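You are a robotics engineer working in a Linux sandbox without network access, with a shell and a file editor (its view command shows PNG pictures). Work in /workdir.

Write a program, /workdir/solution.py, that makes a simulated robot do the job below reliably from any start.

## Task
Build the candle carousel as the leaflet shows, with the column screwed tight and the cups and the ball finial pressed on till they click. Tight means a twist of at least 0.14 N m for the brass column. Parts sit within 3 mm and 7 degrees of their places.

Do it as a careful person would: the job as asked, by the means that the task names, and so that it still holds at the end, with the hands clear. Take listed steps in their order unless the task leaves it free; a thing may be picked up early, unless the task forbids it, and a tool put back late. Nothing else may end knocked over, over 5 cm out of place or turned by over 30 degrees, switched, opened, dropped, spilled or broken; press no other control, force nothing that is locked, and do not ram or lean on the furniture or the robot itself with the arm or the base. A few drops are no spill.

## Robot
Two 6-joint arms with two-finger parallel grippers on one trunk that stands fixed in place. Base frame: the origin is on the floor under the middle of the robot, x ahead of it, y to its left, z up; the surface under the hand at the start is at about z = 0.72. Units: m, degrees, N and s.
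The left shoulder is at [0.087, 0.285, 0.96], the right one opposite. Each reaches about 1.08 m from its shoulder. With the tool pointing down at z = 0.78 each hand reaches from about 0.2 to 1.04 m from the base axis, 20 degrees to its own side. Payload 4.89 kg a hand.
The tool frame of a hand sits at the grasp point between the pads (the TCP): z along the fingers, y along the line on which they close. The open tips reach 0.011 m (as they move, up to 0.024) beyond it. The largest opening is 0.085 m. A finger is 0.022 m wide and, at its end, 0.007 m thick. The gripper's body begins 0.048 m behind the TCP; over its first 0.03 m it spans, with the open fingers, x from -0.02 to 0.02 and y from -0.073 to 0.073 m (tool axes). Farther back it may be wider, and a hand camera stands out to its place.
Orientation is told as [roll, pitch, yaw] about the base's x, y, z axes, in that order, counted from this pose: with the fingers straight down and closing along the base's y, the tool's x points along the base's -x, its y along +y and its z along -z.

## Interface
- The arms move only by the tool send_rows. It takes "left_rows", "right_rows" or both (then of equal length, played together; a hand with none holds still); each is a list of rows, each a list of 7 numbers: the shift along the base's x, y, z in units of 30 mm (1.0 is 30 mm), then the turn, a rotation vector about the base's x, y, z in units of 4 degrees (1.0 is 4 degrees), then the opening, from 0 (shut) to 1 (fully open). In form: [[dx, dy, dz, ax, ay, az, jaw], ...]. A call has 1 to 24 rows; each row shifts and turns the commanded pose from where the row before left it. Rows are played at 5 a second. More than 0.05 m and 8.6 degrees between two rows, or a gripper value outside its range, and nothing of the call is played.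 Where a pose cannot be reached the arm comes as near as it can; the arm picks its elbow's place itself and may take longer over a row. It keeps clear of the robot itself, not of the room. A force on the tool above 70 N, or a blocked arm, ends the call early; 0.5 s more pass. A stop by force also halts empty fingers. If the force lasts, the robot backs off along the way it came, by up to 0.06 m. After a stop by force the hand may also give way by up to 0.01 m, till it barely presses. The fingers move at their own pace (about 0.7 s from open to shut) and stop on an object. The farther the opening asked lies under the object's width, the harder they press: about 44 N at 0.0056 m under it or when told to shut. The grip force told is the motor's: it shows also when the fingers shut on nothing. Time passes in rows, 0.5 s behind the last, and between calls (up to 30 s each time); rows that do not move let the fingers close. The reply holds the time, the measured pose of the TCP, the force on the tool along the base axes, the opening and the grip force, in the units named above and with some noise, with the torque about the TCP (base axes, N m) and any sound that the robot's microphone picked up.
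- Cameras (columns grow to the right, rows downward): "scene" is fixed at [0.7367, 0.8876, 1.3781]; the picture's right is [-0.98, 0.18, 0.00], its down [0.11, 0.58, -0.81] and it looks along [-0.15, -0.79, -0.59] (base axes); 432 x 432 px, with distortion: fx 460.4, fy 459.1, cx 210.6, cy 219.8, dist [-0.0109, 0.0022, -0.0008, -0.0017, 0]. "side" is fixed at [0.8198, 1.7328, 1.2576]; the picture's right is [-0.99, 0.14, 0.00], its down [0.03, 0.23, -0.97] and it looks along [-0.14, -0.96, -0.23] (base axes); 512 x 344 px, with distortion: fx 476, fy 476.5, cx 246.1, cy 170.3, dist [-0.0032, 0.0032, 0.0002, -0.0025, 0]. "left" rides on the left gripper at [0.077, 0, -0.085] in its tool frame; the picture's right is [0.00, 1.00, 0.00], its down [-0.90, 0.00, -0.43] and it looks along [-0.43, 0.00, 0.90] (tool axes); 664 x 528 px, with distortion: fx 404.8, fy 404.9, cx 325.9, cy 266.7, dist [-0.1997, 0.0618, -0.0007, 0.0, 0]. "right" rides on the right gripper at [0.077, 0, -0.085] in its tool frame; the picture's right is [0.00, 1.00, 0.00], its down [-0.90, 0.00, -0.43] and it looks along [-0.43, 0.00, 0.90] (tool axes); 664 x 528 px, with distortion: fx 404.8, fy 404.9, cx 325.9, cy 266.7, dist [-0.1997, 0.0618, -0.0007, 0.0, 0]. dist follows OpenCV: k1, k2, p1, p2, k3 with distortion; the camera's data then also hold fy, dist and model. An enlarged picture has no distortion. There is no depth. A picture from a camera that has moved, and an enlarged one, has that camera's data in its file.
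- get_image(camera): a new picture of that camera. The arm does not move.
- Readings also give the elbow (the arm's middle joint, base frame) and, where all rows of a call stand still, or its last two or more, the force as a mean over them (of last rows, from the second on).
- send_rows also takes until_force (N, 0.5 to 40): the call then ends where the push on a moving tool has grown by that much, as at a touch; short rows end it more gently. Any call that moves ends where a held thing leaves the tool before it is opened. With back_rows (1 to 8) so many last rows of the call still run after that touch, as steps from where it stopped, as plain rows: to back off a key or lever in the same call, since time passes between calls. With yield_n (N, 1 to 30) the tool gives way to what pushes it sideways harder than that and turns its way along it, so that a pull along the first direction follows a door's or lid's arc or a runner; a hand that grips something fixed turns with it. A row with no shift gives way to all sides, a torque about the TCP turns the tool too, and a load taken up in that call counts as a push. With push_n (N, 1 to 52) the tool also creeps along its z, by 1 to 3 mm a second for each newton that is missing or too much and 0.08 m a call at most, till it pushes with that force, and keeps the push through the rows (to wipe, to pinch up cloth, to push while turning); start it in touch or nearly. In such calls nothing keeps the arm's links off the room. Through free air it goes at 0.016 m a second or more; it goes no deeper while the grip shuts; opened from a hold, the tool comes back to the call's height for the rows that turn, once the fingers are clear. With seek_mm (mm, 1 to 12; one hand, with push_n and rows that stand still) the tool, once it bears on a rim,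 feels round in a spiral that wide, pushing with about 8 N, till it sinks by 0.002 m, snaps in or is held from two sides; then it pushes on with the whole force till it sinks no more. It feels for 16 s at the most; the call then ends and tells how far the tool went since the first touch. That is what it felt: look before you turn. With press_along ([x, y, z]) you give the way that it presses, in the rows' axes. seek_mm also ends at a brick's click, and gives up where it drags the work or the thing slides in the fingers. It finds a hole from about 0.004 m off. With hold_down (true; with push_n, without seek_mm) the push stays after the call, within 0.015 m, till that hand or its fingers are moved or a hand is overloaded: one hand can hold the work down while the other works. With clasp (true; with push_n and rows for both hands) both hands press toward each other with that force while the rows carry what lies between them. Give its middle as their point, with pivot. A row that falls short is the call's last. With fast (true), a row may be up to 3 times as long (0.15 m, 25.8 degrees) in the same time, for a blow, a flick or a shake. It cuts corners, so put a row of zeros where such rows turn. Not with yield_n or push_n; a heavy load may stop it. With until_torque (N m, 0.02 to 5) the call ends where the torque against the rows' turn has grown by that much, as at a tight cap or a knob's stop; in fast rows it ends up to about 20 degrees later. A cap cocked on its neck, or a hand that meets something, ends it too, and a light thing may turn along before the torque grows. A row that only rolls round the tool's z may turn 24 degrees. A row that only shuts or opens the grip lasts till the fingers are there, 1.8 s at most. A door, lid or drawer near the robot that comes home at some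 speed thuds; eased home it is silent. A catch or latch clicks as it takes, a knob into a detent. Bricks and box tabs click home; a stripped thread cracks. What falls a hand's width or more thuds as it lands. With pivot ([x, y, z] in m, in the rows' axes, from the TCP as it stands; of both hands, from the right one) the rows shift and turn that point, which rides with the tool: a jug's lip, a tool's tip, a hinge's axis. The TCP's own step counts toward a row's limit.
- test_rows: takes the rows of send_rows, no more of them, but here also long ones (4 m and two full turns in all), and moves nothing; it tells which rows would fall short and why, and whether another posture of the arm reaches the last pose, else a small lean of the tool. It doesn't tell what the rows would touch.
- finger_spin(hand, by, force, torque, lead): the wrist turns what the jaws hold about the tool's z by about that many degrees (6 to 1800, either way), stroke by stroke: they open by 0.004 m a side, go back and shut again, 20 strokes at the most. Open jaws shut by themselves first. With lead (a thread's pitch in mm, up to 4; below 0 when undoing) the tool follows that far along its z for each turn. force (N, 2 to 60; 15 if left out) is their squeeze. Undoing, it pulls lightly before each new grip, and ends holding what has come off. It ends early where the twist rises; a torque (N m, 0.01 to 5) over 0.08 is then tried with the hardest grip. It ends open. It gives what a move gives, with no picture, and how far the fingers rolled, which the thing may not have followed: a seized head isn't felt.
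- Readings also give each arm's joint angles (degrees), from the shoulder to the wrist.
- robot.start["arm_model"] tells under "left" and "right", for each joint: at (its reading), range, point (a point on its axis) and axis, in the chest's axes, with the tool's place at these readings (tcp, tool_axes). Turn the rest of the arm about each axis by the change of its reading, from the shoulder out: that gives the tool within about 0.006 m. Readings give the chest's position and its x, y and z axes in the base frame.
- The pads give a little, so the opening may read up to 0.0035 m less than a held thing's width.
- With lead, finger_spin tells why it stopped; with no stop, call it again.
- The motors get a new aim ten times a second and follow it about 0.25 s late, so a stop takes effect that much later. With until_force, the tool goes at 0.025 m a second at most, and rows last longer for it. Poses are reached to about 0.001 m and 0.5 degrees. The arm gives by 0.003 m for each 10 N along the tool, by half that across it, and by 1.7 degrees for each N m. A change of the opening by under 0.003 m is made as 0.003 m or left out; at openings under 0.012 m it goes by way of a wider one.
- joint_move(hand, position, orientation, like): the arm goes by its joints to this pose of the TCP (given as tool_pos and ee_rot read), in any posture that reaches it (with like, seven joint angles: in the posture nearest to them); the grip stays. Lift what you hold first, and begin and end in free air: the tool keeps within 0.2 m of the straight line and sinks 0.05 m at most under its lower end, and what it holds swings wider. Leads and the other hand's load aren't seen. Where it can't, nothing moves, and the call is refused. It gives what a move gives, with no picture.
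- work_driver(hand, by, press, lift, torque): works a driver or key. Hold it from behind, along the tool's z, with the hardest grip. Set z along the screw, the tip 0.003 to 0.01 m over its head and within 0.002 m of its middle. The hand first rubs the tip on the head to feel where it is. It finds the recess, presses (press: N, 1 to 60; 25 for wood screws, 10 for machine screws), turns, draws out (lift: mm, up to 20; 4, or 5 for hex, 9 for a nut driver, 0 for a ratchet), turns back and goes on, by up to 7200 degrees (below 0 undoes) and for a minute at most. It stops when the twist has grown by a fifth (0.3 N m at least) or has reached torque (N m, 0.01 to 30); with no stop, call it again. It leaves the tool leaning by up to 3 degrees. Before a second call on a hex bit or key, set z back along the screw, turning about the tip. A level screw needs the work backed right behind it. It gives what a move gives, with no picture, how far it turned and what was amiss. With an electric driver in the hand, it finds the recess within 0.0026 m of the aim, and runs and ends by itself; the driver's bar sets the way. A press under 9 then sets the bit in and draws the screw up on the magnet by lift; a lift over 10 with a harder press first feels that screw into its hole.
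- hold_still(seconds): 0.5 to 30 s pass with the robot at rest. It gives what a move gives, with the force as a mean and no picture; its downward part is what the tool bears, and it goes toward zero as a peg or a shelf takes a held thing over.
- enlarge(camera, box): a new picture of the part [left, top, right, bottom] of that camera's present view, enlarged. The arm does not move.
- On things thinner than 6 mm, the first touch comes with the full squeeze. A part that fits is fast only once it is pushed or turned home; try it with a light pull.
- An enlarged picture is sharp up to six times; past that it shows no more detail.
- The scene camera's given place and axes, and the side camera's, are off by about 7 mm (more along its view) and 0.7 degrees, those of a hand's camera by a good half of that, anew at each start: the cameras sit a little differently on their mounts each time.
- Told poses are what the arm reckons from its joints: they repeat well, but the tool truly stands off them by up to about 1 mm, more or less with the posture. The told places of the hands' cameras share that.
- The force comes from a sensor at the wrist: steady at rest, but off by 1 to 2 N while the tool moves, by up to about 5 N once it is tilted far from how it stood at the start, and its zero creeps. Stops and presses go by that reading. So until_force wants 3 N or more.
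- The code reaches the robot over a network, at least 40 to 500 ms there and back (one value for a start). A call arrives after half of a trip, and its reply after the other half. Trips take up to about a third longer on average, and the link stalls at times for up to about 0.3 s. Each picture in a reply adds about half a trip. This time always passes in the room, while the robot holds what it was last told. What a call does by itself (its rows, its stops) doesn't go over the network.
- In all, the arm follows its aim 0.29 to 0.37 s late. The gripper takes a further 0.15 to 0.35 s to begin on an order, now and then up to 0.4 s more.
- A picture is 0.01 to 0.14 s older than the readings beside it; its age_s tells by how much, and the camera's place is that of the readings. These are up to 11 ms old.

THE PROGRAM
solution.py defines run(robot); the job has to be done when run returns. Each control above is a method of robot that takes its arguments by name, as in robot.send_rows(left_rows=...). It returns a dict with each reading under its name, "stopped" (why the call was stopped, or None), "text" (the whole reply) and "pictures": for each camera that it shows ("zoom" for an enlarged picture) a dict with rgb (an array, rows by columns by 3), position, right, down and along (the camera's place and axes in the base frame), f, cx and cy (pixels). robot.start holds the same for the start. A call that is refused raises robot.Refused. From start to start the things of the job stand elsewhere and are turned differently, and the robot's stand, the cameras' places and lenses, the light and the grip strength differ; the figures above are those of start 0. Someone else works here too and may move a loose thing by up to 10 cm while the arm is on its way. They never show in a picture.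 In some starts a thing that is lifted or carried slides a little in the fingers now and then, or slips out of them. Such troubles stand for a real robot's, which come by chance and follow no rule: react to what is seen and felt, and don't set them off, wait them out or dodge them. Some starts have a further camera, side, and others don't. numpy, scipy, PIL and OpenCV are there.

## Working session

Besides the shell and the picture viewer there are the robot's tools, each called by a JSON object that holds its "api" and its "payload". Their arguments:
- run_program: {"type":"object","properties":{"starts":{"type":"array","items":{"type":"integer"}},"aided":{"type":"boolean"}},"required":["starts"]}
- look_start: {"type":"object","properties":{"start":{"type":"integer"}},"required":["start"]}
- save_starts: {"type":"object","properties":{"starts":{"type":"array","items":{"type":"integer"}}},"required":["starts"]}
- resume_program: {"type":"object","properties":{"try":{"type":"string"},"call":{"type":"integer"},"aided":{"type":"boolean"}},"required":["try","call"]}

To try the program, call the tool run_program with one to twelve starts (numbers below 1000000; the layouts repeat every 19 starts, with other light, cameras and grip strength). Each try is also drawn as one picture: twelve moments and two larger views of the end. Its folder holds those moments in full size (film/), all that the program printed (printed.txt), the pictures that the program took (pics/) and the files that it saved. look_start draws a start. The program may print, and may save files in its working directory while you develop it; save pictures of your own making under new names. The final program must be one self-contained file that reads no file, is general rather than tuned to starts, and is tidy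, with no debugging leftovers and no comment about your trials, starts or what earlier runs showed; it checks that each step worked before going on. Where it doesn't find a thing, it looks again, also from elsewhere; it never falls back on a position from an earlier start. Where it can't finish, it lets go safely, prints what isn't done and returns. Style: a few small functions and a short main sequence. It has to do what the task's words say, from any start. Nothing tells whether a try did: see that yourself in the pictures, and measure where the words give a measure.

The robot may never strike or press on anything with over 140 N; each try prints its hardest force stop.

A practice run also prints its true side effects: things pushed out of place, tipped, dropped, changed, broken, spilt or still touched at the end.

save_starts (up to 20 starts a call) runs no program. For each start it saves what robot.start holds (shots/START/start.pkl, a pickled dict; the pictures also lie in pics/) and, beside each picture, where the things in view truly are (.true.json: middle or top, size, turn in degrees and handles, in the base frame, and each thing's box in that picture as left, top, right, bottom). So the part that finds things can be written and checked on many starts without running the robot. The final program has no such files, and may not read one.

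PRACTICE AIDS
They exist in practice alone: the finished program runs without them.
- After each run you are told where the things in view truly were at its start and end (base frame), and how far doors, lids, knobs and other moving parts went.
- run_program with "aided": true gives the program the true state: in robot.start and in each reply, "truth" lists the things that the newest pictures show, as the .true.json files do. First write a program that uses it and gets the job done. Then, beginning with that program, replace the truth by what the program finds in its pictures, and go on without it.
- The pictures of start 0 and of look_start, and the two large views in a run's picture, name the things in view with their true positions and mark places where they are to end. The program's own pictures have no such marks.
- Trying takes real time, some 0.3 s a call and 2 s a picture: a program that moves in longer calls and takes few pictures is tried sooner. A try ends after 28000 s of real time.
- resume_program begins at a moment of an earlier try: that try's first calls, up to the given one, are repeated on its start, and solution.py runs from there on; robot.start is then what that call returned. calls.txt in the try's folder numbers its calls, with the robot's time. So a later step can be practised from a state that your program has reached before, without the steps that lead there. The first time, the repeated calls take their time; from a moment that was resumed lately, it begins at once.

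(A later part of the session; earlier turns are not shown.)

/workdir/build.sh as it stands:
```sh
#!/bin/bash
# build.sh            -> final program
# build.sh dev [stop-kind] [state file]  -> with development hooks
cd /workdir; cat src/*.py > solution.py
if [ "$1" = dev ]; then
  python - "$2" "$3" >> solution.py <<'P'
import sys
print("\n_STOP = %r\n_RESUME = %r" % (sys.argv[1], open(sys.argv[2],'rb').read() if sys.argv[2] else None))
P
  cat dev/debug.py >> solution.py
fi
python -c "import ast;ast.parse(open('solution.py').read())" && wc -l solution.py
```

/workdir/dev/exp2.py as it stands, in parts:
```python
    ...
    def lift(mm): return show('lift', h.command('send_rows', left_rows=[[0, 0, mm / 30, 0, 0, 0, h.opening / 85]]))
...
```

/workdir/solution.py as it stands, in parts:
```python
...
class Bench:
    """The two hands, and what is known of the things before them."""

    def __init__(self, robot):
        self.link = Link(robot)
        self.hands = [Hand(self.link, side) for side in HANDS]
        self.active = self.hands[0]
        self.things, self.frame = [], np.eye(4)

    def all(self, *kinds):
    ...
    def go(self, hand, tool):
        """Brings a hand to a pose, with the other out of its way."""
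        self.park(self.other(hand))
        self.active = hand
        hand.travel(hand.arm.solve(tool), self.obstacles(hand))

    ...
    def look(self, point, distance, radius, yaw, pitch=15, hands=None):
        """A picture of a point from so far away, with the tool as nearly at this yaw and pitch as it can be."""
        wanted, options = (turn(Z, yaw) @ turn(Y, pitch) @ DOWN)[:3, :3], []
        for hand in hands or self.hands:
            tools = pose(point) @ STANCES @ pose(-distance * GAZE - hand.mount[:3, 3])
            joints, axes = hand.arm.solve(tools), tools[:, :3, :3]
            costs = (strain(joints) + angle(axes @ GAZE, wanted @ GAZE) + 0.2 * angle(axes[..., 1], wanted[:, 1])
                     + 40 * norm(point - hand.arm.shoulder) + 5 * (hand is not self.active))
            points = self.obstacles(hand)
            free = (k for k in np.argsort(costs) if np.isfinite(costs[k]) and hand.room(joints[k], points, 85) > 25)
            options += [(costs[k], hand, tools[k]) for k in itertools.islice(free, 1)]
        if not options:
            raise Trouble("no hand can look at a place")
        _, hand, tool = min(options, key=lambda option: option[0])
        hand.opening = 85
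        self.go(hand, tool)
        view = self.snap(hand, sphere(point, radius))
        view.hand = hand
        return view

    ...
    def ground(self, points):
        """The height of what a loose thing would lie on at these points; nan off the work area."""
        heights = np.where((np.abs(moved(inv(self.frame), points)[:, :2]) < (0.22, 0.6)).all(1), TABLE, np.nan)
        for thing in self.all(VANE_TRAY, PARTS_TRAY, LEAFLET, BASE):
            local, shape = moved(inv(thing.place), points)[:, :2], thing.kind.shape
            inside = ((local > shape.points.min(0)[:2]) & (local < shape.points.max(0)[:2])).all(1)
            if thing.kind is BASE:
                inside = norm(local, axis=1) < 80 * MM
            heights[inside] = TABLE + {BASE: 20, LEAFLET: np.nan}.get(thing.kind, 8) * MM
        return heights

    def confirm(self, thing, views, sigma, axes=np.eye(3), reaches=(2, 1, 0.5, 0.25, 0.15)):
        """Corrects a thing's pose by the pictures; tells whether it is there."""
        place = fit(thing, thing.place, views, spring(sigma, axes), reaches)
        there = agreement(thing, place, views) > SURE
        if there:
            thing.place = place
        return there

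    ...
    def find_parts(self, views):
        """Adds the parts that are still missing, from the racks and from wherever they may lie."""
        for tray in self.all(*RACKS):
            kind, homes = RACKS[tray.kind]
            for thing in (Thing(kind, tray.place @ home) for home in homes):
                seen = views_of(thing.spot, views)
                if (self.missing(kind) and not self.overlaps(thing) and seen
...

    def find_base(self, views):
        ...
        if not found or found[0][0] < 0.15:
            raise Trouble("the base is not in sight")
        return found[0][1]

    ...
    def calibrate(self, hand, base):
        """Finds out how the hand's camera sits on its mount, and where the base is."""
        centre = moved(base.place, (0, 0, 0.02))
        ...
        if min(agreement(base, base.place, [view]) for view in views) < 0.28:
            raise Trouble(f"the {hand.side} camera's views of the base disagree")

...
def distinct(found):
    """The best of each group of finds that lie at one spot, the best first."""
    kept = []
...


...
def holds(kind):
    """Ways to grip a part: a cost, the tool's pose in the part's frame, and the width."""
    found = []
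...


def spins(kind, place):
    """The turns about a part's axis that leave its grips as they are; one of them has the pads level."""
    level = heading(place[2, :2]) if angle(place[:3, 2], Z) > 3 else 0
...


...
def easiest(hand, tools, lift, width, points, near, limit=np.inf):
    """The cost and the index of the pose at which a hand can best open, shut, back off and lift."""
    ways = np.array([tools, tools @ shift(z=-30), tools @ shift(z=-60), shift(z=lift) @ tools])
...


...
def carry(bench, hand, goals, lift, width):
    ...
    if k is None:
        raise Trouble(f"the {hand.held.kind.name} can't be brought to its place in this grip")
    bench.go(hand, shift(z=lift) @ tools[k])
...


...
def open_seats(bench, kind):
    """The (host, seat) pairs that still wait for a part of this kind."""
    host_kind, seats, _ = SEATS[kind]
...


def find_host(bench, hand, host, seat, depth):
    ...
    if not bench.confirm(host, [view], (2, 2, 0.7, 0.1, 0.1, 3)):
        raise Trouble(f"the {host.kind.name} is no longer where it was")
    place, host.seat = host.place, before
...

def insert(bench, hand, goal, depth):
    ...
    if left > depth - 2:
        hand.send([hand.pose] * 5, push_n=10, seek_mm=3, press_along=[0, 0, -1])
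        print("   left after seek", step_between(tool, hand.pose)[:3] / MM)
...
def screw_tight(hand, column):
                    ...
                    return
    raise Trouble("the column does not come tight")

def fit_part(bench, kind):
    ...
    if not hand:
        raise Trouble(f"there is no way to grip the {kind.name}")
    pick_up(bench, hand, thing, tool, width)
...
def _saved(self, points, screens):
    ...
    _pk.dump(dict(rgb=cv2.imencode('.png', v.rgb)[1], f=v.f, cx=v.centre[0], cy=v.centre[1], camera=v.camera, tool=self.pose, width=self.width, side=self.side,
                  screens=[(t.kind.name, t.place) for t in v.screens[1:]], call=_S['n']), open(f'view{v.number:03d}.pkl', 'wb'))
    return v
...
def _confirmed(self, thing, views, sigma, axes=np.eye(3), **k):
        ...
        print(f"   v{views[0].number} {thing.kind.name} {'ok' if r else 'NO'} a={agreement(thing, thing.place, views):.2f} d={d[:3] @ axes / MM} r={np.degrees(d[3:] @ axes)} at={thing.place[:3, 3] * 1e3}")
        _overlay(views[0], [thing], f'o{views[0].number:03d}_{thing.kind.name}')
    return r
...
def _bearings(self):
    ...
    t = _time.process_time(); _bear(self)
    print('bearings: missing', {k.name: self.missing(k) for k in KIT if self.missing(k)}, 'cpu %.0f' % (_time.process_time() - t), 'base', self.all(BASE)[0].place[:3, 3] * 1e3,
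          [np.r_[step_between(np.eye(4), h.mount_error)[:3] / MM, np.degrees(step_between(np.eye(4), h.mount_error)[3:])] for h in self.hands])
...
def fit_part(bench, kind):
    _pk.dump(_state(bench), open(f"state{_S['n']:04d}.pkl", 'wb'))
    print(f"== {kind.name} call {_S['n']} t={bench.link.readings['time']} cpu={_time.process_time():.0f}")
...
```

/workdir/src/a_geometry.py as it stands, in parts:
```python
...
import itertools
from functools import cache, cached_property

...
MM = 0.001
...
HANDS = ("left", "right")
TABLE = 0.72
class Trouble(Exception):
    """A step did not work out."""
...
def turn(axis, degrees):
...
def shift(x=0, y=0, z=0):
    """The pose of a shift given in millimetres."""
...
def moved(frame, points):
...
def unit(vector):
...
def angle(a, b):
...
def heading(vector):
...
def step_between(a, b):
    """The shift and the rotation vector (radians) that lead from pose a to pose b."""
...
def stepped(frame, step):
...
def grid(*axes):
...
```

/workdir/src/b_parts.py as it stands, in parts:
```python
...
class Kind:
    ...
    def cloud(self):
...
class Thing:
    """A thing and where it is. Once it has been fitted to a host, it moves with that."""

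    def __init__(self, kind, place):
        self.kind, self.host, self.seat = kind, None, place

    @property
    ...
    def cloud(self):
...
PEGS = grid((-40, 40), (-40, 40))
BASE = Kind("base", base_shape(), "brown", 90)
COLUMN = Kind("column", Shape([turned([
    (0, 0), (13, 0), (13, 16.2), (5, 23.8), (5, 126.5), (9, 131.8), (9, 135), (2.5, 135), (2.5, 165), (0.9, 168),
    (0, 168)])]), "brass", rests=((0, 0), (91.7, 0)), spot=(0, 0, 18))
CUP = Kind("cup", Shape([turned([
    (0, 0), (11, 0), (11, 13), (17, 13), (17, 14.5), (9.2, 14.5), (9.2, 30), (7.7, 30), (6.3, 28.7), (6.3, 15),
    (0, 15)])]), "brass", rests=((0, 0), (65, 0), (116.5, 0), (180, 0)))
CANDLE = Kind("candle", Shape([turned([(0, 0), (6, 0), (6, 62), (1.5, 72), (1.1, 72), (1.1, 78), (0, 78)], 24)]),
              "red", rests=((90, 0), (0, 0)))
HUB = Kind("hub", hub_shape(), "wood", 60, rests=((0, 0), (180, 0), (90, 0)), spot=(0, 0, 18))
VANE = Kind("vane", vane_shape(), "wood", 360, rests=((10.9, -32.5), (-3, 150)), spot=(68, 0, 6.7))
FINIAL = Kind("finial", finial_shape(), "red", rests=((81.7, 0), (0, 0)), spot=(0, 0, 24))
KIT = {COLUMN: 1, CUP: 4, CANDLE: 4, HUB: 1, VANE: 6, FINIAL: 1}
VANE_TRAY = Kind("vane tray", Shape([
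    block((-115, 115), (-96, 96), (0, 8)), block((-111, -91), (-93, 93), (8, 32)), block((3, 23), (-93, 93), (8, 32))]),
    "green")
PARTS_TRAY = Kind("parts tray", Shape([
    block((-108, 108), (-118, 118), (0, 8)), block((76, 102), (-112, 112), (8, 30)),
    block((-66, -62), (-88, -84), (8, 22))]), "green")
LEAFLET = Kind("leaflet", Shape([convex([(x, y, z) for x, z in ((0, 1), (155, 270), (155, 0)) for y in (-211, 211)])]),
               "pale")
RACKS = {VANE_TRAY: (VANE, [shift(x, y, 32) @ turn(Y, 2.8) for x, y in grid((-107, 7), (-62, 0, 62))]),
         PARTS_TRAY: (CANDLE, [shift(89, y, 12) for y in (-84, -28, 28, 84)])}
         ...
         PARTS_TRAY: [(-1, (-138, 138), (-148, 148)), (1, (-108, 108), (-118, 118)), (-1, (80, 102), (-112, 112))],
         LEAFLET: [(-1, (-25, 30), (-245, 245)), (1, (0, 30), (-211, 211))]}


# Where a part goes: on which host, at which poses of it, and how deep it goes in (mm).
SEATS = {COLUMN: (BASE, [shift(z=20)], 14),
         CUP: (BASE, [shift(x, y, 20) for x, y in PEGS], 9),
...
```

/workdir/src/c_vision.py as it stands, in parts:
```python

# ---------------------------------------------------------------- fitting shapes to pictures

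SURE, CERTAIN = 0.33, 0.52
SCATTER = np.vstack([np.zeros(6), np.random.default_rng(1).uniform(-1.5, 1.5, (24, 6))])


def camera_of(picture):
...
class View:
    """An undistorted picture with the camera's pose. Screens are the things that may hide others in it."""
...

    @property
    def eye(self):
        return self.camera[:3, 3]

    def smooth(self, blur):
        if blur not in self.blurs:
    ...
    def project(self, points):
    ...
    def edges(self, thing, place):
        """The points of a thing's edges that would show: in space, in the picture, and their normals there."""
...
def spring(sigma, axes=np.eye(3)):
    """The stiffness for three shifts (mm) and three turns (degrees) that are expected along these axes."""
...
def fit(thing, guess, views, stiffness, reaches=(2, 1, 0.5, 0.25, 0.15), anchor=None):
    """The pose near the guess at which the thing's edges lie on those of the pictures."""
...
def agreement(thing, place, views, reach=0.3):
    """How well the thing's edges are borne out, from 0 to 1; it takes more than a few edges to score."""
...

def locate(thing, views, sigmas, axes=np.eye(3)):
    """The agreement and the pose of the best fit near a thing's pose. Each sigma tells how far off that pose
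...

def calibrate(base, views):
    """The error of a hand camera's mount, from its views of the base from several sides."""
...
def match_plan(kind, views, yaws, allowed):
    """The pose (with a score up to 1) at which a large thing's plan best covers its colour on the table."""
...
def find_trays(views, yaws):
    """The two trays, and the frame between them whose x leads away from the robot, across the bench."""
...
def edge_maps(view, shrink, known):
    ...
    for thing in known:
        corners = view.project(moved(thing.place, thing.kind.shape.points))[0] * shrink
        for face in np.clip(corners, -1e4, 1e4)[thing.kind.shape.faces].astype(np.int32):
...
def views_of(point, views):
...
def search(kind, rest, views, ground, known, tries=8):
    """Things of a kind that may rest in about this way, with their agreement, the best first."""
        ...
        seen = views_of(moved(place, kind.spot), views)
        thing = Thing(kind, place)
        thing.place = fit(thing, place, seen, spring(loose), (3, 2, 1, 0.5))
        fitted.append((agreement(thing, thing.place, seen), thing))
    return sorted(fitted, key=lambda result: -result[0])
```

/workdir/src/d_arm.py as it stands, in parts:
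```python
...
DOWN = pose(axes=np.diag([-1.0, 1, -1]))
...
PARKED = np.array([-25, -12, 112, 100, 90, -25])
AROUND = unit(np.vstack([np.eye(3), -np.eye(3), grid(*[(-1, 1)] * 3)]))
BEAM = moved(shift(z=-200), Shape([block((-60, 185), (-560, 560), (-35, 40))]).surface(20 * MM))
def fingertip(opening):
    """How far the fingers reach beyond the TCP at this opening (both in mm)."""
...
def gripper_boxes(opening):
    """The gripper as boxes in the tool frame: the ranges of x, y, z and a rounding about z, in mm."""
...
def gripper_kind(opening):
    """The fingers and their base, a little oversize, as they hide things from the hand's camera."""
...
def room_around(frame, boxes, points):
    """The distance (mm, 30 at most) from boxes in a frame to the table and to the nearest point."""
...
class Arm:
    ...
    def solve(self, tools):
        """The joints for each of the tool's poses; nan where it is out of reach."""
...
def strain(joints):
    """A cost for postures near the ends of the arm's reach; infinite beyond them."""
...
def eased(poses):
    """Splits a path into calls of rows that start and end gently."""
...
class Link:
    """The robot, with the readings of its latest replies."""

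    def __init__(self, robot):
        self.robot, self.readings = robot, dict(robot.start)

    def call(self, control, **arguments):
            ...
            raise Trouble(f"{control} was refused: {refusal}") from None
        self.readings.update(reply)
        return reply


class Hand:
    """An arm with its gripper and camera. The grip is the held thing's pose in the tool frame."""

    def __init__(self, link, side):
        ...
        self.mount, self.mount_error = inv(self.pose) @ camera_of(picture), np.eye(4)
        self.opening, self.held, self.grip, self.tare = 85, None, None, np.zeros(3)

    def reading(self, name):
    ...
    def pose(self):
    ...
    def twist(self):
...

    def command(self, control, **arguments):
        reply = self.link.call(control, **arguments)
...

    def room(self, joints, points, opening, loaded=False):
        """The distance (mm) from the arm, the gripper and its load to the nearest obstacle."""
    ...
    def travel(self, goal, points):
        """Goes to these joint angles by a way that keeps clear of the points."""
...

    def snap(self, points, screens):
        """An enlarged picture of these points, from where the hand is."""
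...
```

View /workdir/v/a.jpg

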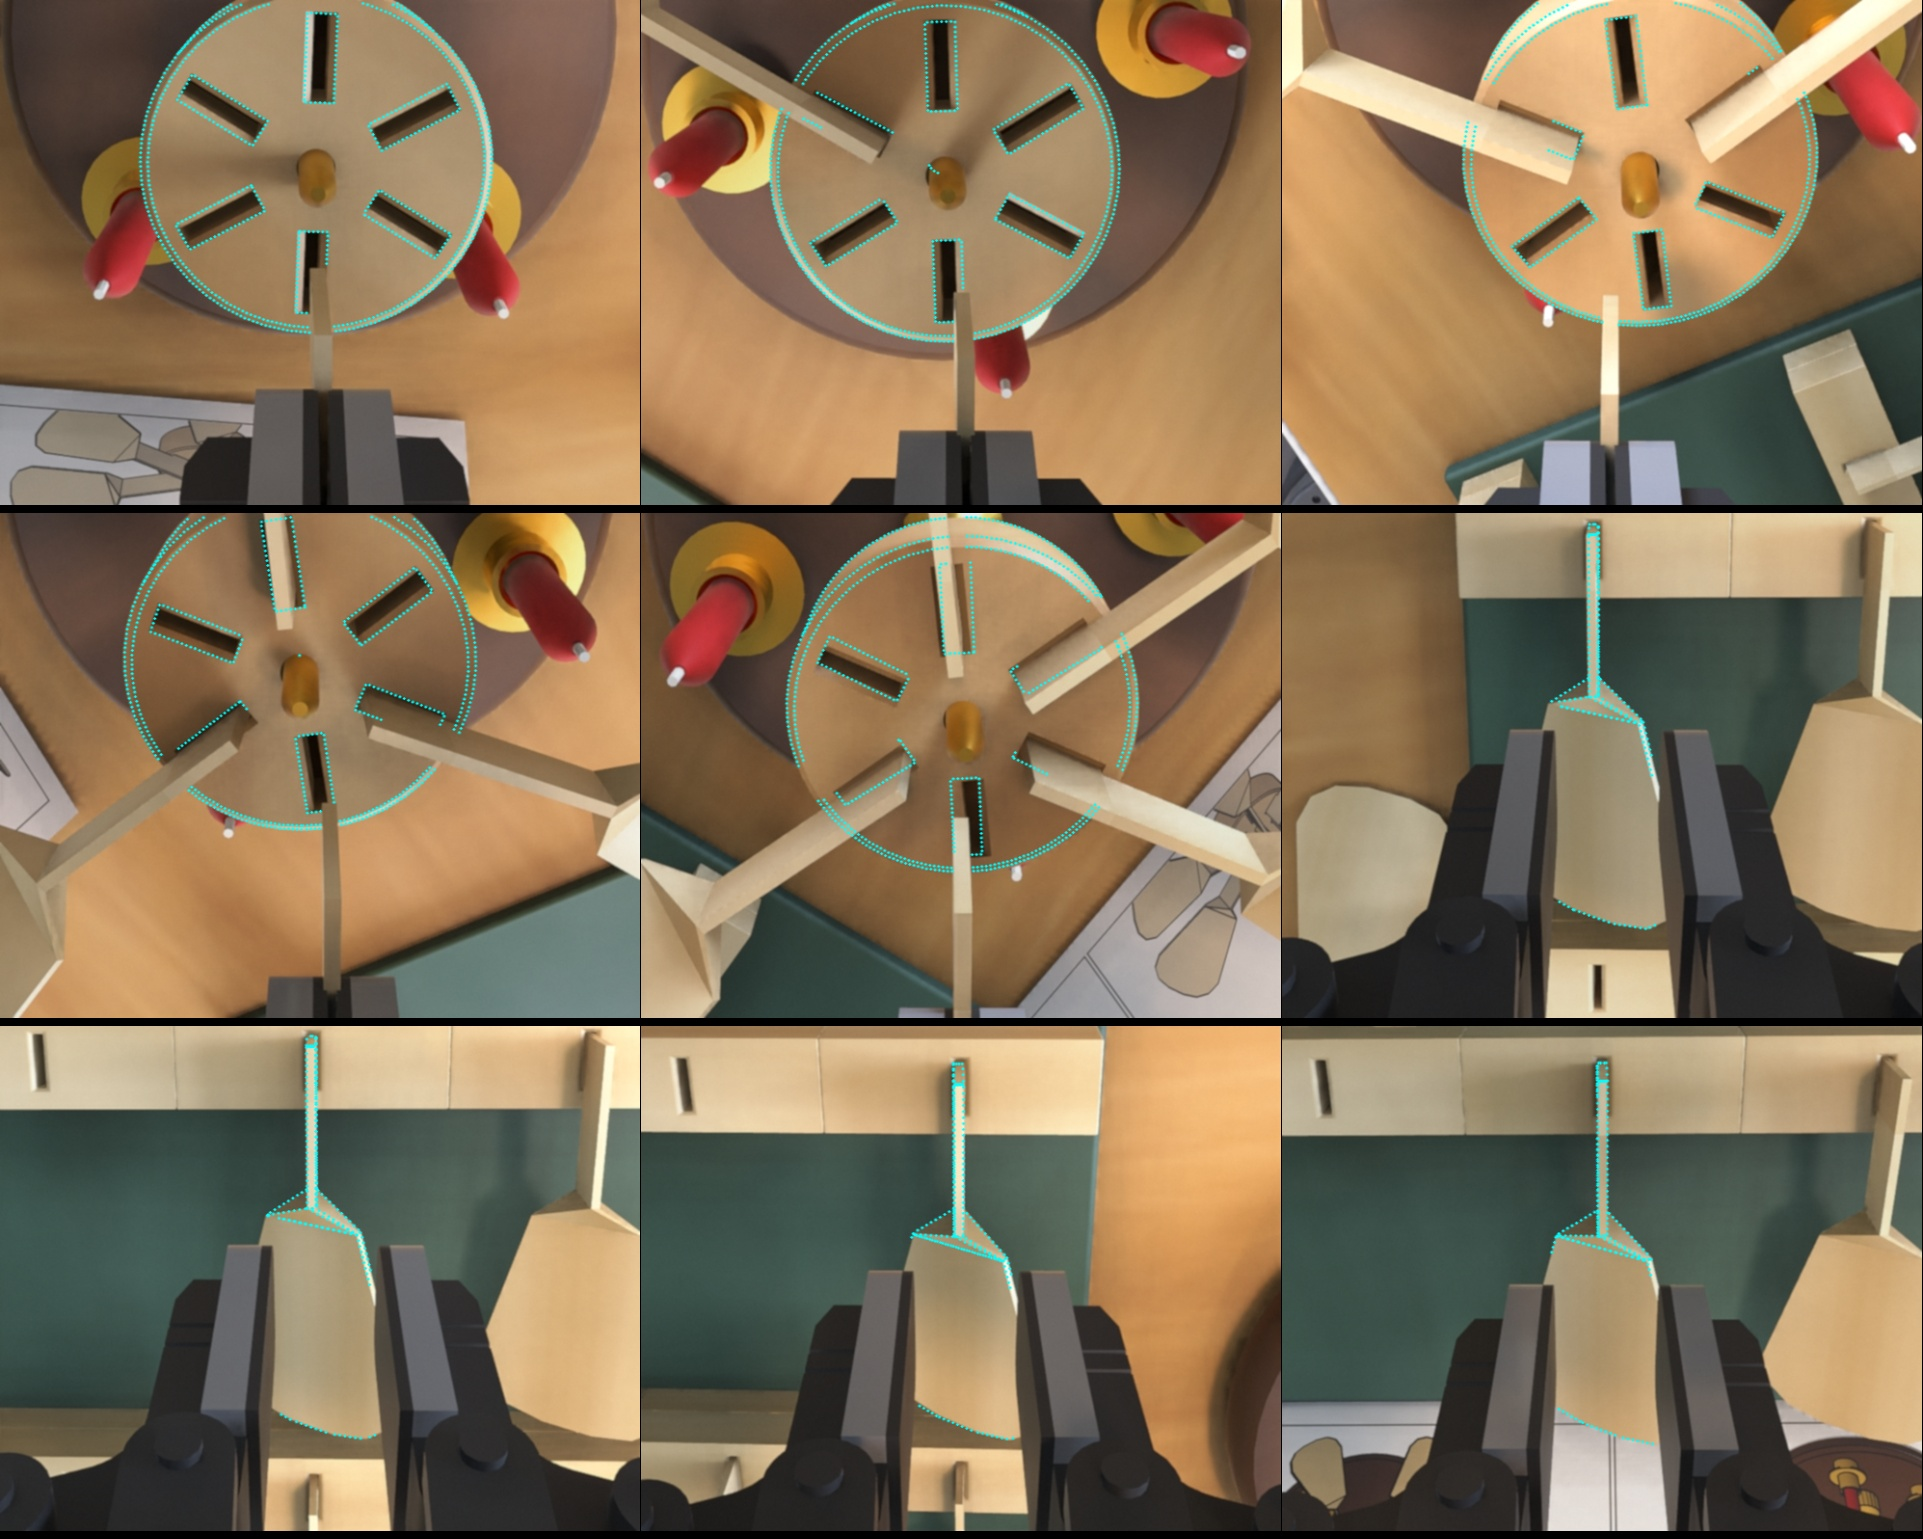

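```bash
cd /workdir && cp -r src /tmp/src_v1 && python - <<'E'
p='src/b_parts.py'; s=open(p).read()
s=s.replace('''    """A thing and where it is. Once it has been fitted to a host, it moves with that."""

    def __init__(self, kind, place):
        self.kind, self.host, self.seat = kind, None, place
''','''    """A thing and where it is. Once it sits on a host, it moves with that.
    The doubt tells by how many mm its height may be off."""

    def __init__(self, kind, seat, host=None):
        self.kind, self.seat, self.host, self.doubt, self.fast = kind, seat, host, 0.3, False
''')
s=s.replace('''
    @property
    def tilt(self):
        return angle(self.place[:3, 2], Z)
''','''
    @property
    def corners(self):
        return moved(self.place, self.kind.shape.points)
''')
i=s.index('\n# Where a part goes')
s=s[:i]+'''# Where a part goes: on which host, at which poses of it, how deep (mm), and how high it stands till it is made fast.
SEATS = {COLUMN: (BASE, [shift(z=20)], 14, 5),
         CUP: (BASE, [shift(x, y, 20) for x, y in PEGS], 9, 1.3),
         CANDLE: (CUP, [shift(z=15)], 15, 0),
         HUB: (COLUMN, [shift(z=135)], 33, 0),
         VANE: (HUB, [turn(Z, 60 * k) @ shift(9.45, 0, 18) for k in range(6)], 12.6, 0),
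         FINIAL: (COLUMN, [shift(z=154)], 14, 2)}

# Where a part is gripped (mm): a point of it, its width there, and how low the pads may reach.
HANDLES = {COLUMN: [((0, 0, 133.4), 18, 112), ((0, 0, 100), 10, 75)],
           CUP: [((0, 0, 28), 18.4, 16)],
           CANDLE: [((0, 0, 56), 12, 36)],
           HUB: [((0, 0, 13), 50, 2)],
           VANE: [((17, 0, 11), 2, 2)],
           FINIAL: [((0, 0, 24), 22, 8)]}
'''
s=s.replace("(1, (0, 30), (-211, 211))]}\n\n\n# Where","(1, (0, 30), (-211, 211))]}\n\n# Where")
open(p,'w').write(s)

p='src/c_vision.py'; s=open(p).read()
s=s.replace('''SCATTER = np.vstack([np.zeros(6), np.random.default_rng(1).uniform(-1.5, 1.5, (24, 6))])
''','')
i=s.index('def locate('); j=s.index('def calibrate(')
s=s[:i]+'''def locate(thing, views, *sigmas, axes=np.eye(3)):
    """The agreement and the pose of the best of several fits near a thing's pose. Each sigma tells how far off
    that pose may be, as for spring(); a later, wider one has to do clearly better."""
    centre, best = pose(thing.kind.shape.middle), (-1, thing.place)
    for rank, sigma in enumerate(sigmas):
        spans = np.r_[np.multiply(sigma[:3], MM), np.radians(sigma[3:])]
        sweeps = spans * np.repeat([1, thing.kind.shape.radius], 3) / MM
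        nudges = (np.kron(np.eye(2), axes) * spans).T[sweeps > 0.9]
        reaches = np.geomspace(np.clip(sweeps.max(), 1, 3), 0.15, 6)
        for nudge in [np.zeros(6), *(share * nudge for share in (0.6, -0.6, 1.3, -1.3) for nudge in nudges)]:
            if best[0] < CERTAIN:
                guess = stepped(best[1] @ centre, nudge) @ inv(centre)
                place = fit(thing, guess, views, spring(sigma, axes), reaches, thing.place)
                best = max(best, (agreement(thing, place, views) - 0.04 * rank, place), key=lambda found: found[0])
    return best


'''+s[j:]
i=s.index("        thing = Thing(kind, place)\n        thing.place = fit(thing, place, seen, spring(loose)")
s=s[:i]+'''        thing = Thing(kind, place)
        askew = fit(thing, place, seen, spring(loose), (3, 2, 1, 0.5))
        flat = fit(thing, askew, seen, spring((15, 15, 0.1, 0.2, 0.2, 15)), (1.5, 1, 0.5), place)
        scores = agreement(thing, flat, seen), agreement(thing, askew, seen) - 0.04
        thing.place, thing.doubt = (flat, 0.3) if scores[0] > scores[1] else (askew, 2)
        fitted.append((max(scores), thing))
    return sorted(fitted, key=lambda result: -result[0])
'''
s=s.replace("corners = view.project(moved(thing.place, thing.kind.shape.points))[0] * shrink","corners = view.project(thing.corners)[0] * shrink")
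open(p,'w').write(s)

p='src/d_arm.py'; s=open(p).read()
s=s.replace('''    """The robot, with the readings of its latest replies."""

    def __init__(self, robot):
        self.robot, self.readings = robot, dict(robot.start)
''','''    """The robot, with the readings of its latest replies and a count of the snaps it has heard."""

    def __init__(self, robot):
        self.robot, self.readings, self.snaps = robot, dict(robot.start), 0
''')
s=s.replace('''        self.readings.update(reply)
        return reply''','''        self.readings.update(reply)
        self.snaps += "snap" in str(reply.get("heard"))
        return reply''')
i=s.index("    def command(self, control"); j=s.index("    def room(self, joints, points, opening")
s=s[:i]+'''    def command(self, rows, **options):
        reply = self.link.call("send_rows", **{f"{self.side}_rows": [[*row, self.opening / 85] for row in rows]},
                               **options)
        if self.held:
            self.held.place = self.pose @ self.grip
        return reply["stopped"]

    def send(self, poses, **options):
        """Goes through these poses, a row each; returns why it was stopped, if it was."""
        steps = [step_between(a, b) for a, b in zip([self.pose, *poses], poses)]
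        return self.command([[*step[:3] / 0.03, *np.degrees(step[3:]) / 4] for step in steps], **options)

    def set_jaws(self, opening):
        self.opening = opening
        self.send([self.pose])

    def follow(self, path):
        for poses in eased([self.pose, *path]):
            stopped = self.send(poses)
            miss = step_between(self.pose, poses[-1])
            if stopped or norm(miss[:3]) > 5 * MM or norm(miss[3:]) > 0.04:
                raise Trouble(f"the {self.side} arm was stopped on its way: {stopped or 'it fell short'}")

    def move(self, tool):
        self.follow([tool])

    def rise(self, millimetres):
        self.move(shift(z=millimetres) @ self.pose)

    def feel(self, tool, force=6):
        """Goes straight to a pose, but stops at a touch; tells whether there was one."""
        step = step_between(self.pose, tool)
        count = min(int(max(norm(step[:3]) / (4 * MM), norm(step[3:]) / 0.05)) + 1, 24)
        self.tare = self.reading("force")
        return self.send([stepped(self.pose, step * (k + 1) / count) for k in range(count)], until_force=force)

    def settle(self, tool):
        """Takes out what a move has left of the way to a pose."""
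        for _ in range(2):
            miss = step_between(self.pose, tool)
            if norm(miss[:3]) > 0.25 * MM or norm(miss[3:]) > 0.006:
                self.send([tool])

    def press(self, force):
        self.send([self.pose] * 5, push_n=force, press_along=[0, 0, -1])

    def relax(self):
        """Takes back the push that the arm keeps up after a press."""
        for _ in range(4):
            push = self.reading("force")[2] - self.tare[2]
            if push > 2.5:
                self.send([shift(z=0.33 * push) @ self.pose])

    def roll(self, degrees, **options):
        """Rolls the upright hand about its axis, clockwise as seen from above."""
        count = int(abs(degrees) / 21) + 1
        return self.command([[0, 0, 0, 0, 0, -degrees / count / 4]] * count, **options)

'''+s[j:]
i=s.index("    def snap(self, points, screens)")
s=s[:i]+'''    def snap(self, points, margin, screens):
        """An enlarged picture of these points and so many mm around them, from where the hand is."""
        local = moved(inv(self.pose @ self.mount @ self.mount_error), points)
        local = (local[:, None] + margin * MM * np.array([X, -X, Y, -Y])).reshape(-1, 3)
        local[:, 2] = np.maximum(local[:, 2], 0.8 * norm(local[:, :2], axis=1))
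        pixels = cv2.projectPoints(local, np.zeros(3), np.zeros(3), *self.lens)[0][:, 0].clip(0, self.picture_size)
        share = np.clip((np.ptp(pixels, axis=0) / self.picture_size).max(), 1 / 6, 1)
        size = share * self.picture_size
        corner = np.clip((pixels.min(0) + pixels.max(0) - size) / 2, 0, self.picture_size - size)
        box = [int(edge) for edge in (*corner, *(corner + size))]
        picture = self.link.call("enlarge", camera=self.side, box=box)["pictures"]["zoom"]
        fingers = Thing(gripper_kind(round(self.width)), self.pose)
        view = View(picture, camera_of(picture) @ self.mount_error, [fingers, *screens])
        view.hand = self
        return view
'''
open(p,'w').write(s)
E
cat > src/e_bench.py <<'E'


# ---------------------------------------------------------------- keeping track of the bench

STANCES = np.array([turn(Z, yaw) @ turn(Y, pitch) @ turn(X, roll) @ DOWN
                    for yaw, pitch, roll in grid(range(0, 360, 15), range(-45, 31, 15), (-20, 0, 20))])
GAZE = np.array([-0.27, 0, 0.963])
SWEEPS = ((0, 0, 15), (-0.08, 0, 30), (0.05, 50, 0), (0, -50, -10))
FIXTURES = (PARTS_TRAY, VANE_TRAY, LEAFLET)


class Bench:
    """The two hands, and what is known of the things before them."""

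    def __init__(self, robot):
        self.link = Link(robot)
        self.hands = [Hand(self.link, side) for side in HANDS]
        self.active, self.base = self.hands[0], Thing(BASE, np.eye(4))
        self.things, self.frame, self.sweeps = [], np.eye(4), itertools.cycle(SWEEPS)

    def all(self, *kinds):
        return [thing for thing in self.things if thing.kind in kinds]

    def loose(self, *kinds):
        return [thing for thing in self.all(*kinds) if not thing.host]

    def fitted(self, *kinds):
        return [thing for thing in self.all(*kinds) if thing.host]

    def missing(self, kind):
        return KIT[kind] - len(self.all(kind))

    def open_seats(self, kind):
        """The (host, seat) pairs that still wait for a part of this kind."""
        host_kind, seats = SEATS[kind][:2]
        return [(host, seat) for host in ([self.base] if host_kind is BASE else self.fitted(host_kind)) for seat in seats
                if not any(part.host is host and norm((part.seat - seat)[:2, 3]) < 4 * MM for part in self.all(kind))]

    def forget(self, thing):
        self.things.remove(thing)
        for guest in [part for part in self.things if part.host is thing]:
            self.forget(guest)

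    def add(self, thing, views):
        self.things.append(thing)
        for view in views:
            view.screens.append(thing)

    # -------- moving about and looking

    def other(self, hand):
        return self.hands[hand is self.hands[0]]

    def obstacles(self, hand, without=None, other_joints=PARKED):
        clouds = [thing.cloud for thing in self.things if thing not in (hand.held, without)]
        return np.vstack([BEAM, self.other(hand).arm.cloud(other_joints), *clouds])

    def park(self, hand):
        if np.abs(hand.joints - PARKED).max() > 3:
            hand.travel(PARKED, self.obstacles(hand, other_joints=self.other(hand).joints))

    def go(self, hand, tool):
        """Brings a hand to a pose, with the other out of its way."""
        self.park(self.other(hand))
        self.active = hand
        hand.travel(hand.arm.solve(tool), self.obstacles(hand))

    def snap(self, points, margin):
        return self.active.snap(points, margin, self.things)

    def look(self, point, distance, radius, yaw, pitch=15, hands=None):
        """A picture of a point from so far away, with the tool as nearly at this yaw and pitch as it can be."""
        wanted, options = (turn(Z, yaw) @ turn(Y, pitch) @ DOWN)[:3, :3], []
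        for hand in hands or ([self.active] if self.active.held else self.hands):
            tools = pose(point) @ STANCES @ pose(-distance * GAZE - hand.mount[:3, 3])
            joints, axes = hand.arm.solve(tools), tools[:, :3, :3]
            costs = (strain(joints) + angle(axes @ GAZE, wanted @ GAZE) + 0.2 * angle(axes[..., 1], wanted[:, 1])
                     + 40 * norm(point - hand.arm.shoulder) + 5 * (hand is not self.active))
            points = self.obstacles(hand)
            free = (k for k in np.argsort(costs)
                    if np.isfinite(costs[k]) and hand.room(joints[k], points, 85, hand.held) > 25)
            options += [(costs[k], hand, tools[k]) for k in itertools.islice(free, 1)]
        if not options:
            raise Trouble("no hand can look at a place")
        _, hand, tool = min(options, key=lambda option: option[0])
        hand.opening = 0 if hand.held else 85
        self.go(hand, tool)
        return self.snap([point], radius / MM)

    def sweep(self):
        """Pictures all along the bench, each time from another side."""
        ahead, yaw, pitch = next(self.sweeps)
        places = [moved(self.frame, (ahead, y, 0)) for y in (-0.35, -0.18, 0, 0.18, 0.35)]
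        if norm(places[0] - self.active.pose[:3, 3]) > norm(places[-1] - self.active.pose[:3, 3]):
            places.reverse()
        return [self.look(place, 0.37, 0.22, heading(self.frame[:3, 0]) + yaw, pitch) for place in places]

    # -------- finding things

    def ground(self, points):
        """The height of what a loose thing would lie on at these points; nan off the work area."""
        heights = np.where((np.abs(moved(inv(self.frame), points)[:, :2]) < (0.25, 0.6)).all(1), TABLE, np.nan)
        for thing in self.all(*FIXTURES, BASE):
            local, shape = moved(inv(thing.place), points)[:, :2], thing.kind.shape
            inside = ((local > shape.points.min(0)[:2]) & (local < shape.points.max(0)[:2])).all(1)
            if thing.kind is BASE:
                inside = norm(local, axis=1) < 80 * MM
            heights[inside] = TABLE + {BASE: 20, LEAFLET: np.nan}.get(thing.kind, 8) * MM
        return heights

    def confirm(self, thing, views, *sigmas, axes=np.eye(3)):
        """Corrects a thing's pose by the pictures; tells whether it is there."""
        score, place = locate(thing, views, *sigmas, axes=axes)
        if score > SURE:
            thing.place = place
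        return score > SURE

    def track(self, host, view):
        """Corrects where the carousel stands, and how its hub is turned, by a picture of one of its parts."""
        spin = {BASE: 3, HUB: 5}.get(host.kind, 0.02)
        score, place = locate(host, [view], *[(2 * k, 2 * k, 0.02, 0.02, 0.02, spin * k) for k in (1, 4)])
        if score < SURE - 0.05:
            raise Trouble(f"the {host.kind.name} is no longer where it was")
        self.base.place = pose((place - host.place)[:3, 3]) @ self.base.place
        host.place = place

    def overlaps(self, thing):
        tree = cKDTree(thing.cloud)
        return any(np.isfinite(tree.query(other.cloud, distance_upper_bound=3 * MM)[0]).mean() > 0.15
                   for other in self.all(*KIT))

    def find_parts(self, views):
        """Adds the parts that are still missing, from the racks and from wherever they may lie."""
        for tray in self.all(*RACKS):
            kind, homes = RACKS[tray.kind]
            for thing in (Thing(kind, tray.place @ home) for home in homes):
                seen = views_of(thing.spot, views)
                if (self.missing(kind) and not self.overlaps(thing)
                        and any(self.confirm(thing, [view], (2, 2, 0.1, 0.3, 0.3, 1)) for view in seen)):
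                    self.add(thing, views)
        for kind in KIT:
            found = []
            for rest in kind.rests:
                if sum(score > 0.45 for score, _ in found) < self.missing(kind):
                    found += search(kind, rest, views, self.ground, self.all(*KIT), 5 + 3 * self.missing(kind))
                    found = distinct(found)
            for score, thing in found:
                if score > SURE and self.missing(kind) and not self.overlaps(thing):
                    self.add(thing, views)

    def find_base(self, views):
        """Finds the base; of the four turns in which it looks the same, it gets that nearest to its last one."""
        found = search(BASE, BASE.rests[0], views, lambda points: TABLE + 0 * self.ground(points), [], 4)
        if not found or found[0][0] < 0.15:
            raise Trouble("the base is not in sight")
        place = found[0][1].place
        quarters = round(heading((inv(place) @ self.base.place)[:3, 0]) / 90)
        self.base.place = pose([*place[:2, 3], TABLE]) @ turn(Z, heading(place[:3, 0]) + 90 * quarters)

    def find_fixtures(self, views):
        yaws = heading(self.frame[:3, 0]) + np.arange(-20, 21, 2)
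        trays, frame = find_trays(views, yaws)
        score, place = match_plan(LEAFLET, views, yaws, lambda points: (
            np.abs(moved(inv(frame), points)[:, :2] - (0.2, 0)) < (0.15, 0.5)).all(1))
        self.frame, fixtures = frame, trays + [Thing(LEAFLET, place)] * int(score > 0.4)
        for thing in fixtures:
            thing.place = fit(thing, thing.place, views, spring((10, 10, 0.02, 0.01, 0.01, 3)), (8, 5, 3, 2, 1))
            self.things = [other for other in self.things if other.kind is not thing.kind] + [thing]

    def calibrate(self, hand):
        """Finds out how the hand's camera sits on its mount, and where the base is."""
        centre = moved(self.base.place, (0, 0, 0.02))
        away = heading(centre - hand.arm.shoulder)
        hand.mount_error = np.eye(4)
        views = [self.look(centre, 0.27, 0.11, away + yaw, pitch, [hand])
                 for yaw, pitch in ((-60, -15), (0, 15), (60, -15))]
        self.find_base(views[1:2])
        hand.mount_error = calibrate(self.base, views)
        if min(agreement(self.base, self.base.place, [view]) for view in views) < 0.28:
            raise Trouble(f"the {hand.side} camera's views of the base disagree")

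    def take_stock(self, views):
        """Finds the fixtures and the loose parts in pictures of the whole bench."""
        self.find_fixtures(views)
        for view in views:
            view.screens[1:] = self.things
        self.find_parts(views)

    def get_bearings(self):
        """Finds the base, calibrates the cameras on it, and takes stock."""
        pictures = [self.link.robot.start["pictures"][name] for name in ("scene", *HANDS)]
        self.frame = find_trays([View(picture, camera_of(picture)) for picture in pictures], range(0, 360, 10))[1]
        self.things = [Thing(LEAFLET, self.frame @ shift(110, y)) for y in (-400, 0, 400)]
        for hand in self.hands:
            hand.mount_error = np.eye(4)
        views = self.sweep()
        for view in views:
            del view.screens[1:]
        self.find_fixtures(views)
        self.find_base(views)
        self.things.append(self.base)
        for hand in (self.active, self.other(self.active)):
            self.calibrate(hand)
        for view in views:
            view.camera = view.camera @ view.hand.mount_error
        self.take_stock(views)

    # -------- checking the carousel

    def check_seat(self, part, views):
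        """Tells whether a part is seen in its seat (True), elsewhere or not at all (False), or is hidden (None).
        A part that is seen askew or standing high becomes a loose one."""
        sigmas = (1, 1, 0.3, 1, 1, 1), (2, 2, 5, 5, 5, 2)
        score, place = max((locate(part, [view], *sigmas) for view in views), key=lambda found: found[0])
        off = step_between(part.place, place)
        if score > SURE and (norm(off[:3]) > 4 * MM or angle(place[:3, 2], Z) > 6.5):
            part.host, part.doubt, part.place = None, 2, place
            return False
        hidden = max(len(view.edges(part, part.place)[0]) for view in views) < 60
        return True if score > SURE else None if score > 0.22 or hidden else False

    def inspect(self):
        """Looks the carousel over from two sides, and notes which parts really sit in it."""
        centre = moved(self.base.place, (0, 0, 0.09))
        views = []
        for yaw in (-70, 70):
            views.append(self.look(centre, 0.33, 0.13, heading(self.frame[:3, 0]) + yaw, -20))
            self.track(self.base, views[-1])
        for kind in KIT:
            for part in self.fitted(kind):
                if kind is HUB:
                    self.confirm(part, views[-1:], (1, 1, 0.02, 0.02, 0.02, 20))
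                if self.check_seat(part, views) is False and part.host:
                    self.forget(part)
            for host, seat in self.open_seats(kind):
                part = Thing(kind, seat @ shift(z=SEATS[kind][3]), host)
                if self.missing(kind) and (self.check_seat(part, views) or not part.host):
                    self.add(part, views)

    def survey(self):
        """Finds everything anew."""
        self.things = [thing for thing in self.things if thing not in self.loose(*KIT)]
        views = self.sweep()
        self.find_base(views)
        self.inspect()
        self.take_stock(views)


def distinct(found):
    """The best of each group of finds that lie at one spot, the best first."""
    kept = []
    for score, thing in sorted(found, key=lambda find: -find[0]):
        if all(norm(thing.spot - other.spot) > 15 * MM for _, other in kept):
            kept.append((score, thing))
    return kept
E
cat > src/f_steps.py <<'E'


# ---------------------------------------------------------------- choosing grips

CLEAR, HOVER, LIFT = 12, 24, 35
AWKWARD = 130

# A way to take a thing. The hold is the tool's pose in the thing's frame, once the pads have squared it up;
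# the tool comes down at the approach.
Plan = namedtuple("Plan", "cost hand thing hold approach width", defaults=(None,) * 5)


@cache
def holds(kind):
    """Ways to grip a part: a cost, the tool's pose in the part's frame, and the width."""
    found = []
    for rank, (point, width, floor) in enumerate(HANDLES[kind]):
        for tilt, aside in grid(range(-60, 61, 10), (0, -5, 5)):
            sine, cosine = np.sin(np.radians(tilt)), np.cos(np.radians(tilt))
            deepest = min((point[2] - floor - 11 * abs(sine) + aside * sine) / cosine, 20)
            for depth in {deepest, min(deepest, 8), min(deepest, 5)}:
                tool = shift(*point) @ turn(Y, tilt) @ DOWN @ shift(aside, 0, depth - fingertip(width))
                clear = room_around(shift(z=2000) @ tool, gripper_boxes(round(width + 3)), kind.cloud + (0, 0, 2)) > 0.5
                if depth > 3.5 and clear:
                    found.append((20 * rank + 60 / depth + 0.6 * abs(aside), tool, width))
    return sorted(found, key=lambda hold: hold[0] + 20 * abs(hold[1][0, 2]))


def spins(kind, place):
    """The turns about a part's axis that leave its grips as they are; one of them has the pads level."""
    if kind is VANE:
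        return np.eye(4)[None]
    level = heading(place[2, :2]) if angle(place[:3, 2], Z) > 3 else 0
    return np.array([turn(Z, level + degrees) for degrees in range(0, 360, 15)])


def leans(thing):
    """Turns about a lying vane's stem, with their cost, by which the closing pads may right it."""
    if thing.kind is not VANE or abs(thing.place[2, 1]) < 0.2:
        return [(0, np.eye(4))]
    way = -np.sign(thing.place[2, 1])
    return [(1.5 * degrees, shift(z=6) @ turn(X, way * degrees) @ shift(z=-6)) for degrees in (0, 10, 20, 30)]


def easiest(hand, tools, lift, width, points, near, limit=np.inf):
    """The cost and the index of the pose at which a hand can best open, shut, back off and lift."""
    ways = np.array([tools, tools @ shift(z=-30), tools @ shift(z=-60), shift(z=lift) @ tools])
    joints = hand.arm.solve(ways)
    costs = (strain(joints).max(0) + angle(tools[:, :3, 2], -Z) ** 2 / 60
             + 0.04 * np.nan_to_num(np.abs(joints[0] - near).max(-1)))
    best = limit, None
    for k in np.argsort(costs):
        if costs[k] >= best[0]:
            break
        room = room_around(tools[k], gripper_boxes(round(width)), points[:0])
        for step in joints[:, k]:
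            if room > 1:
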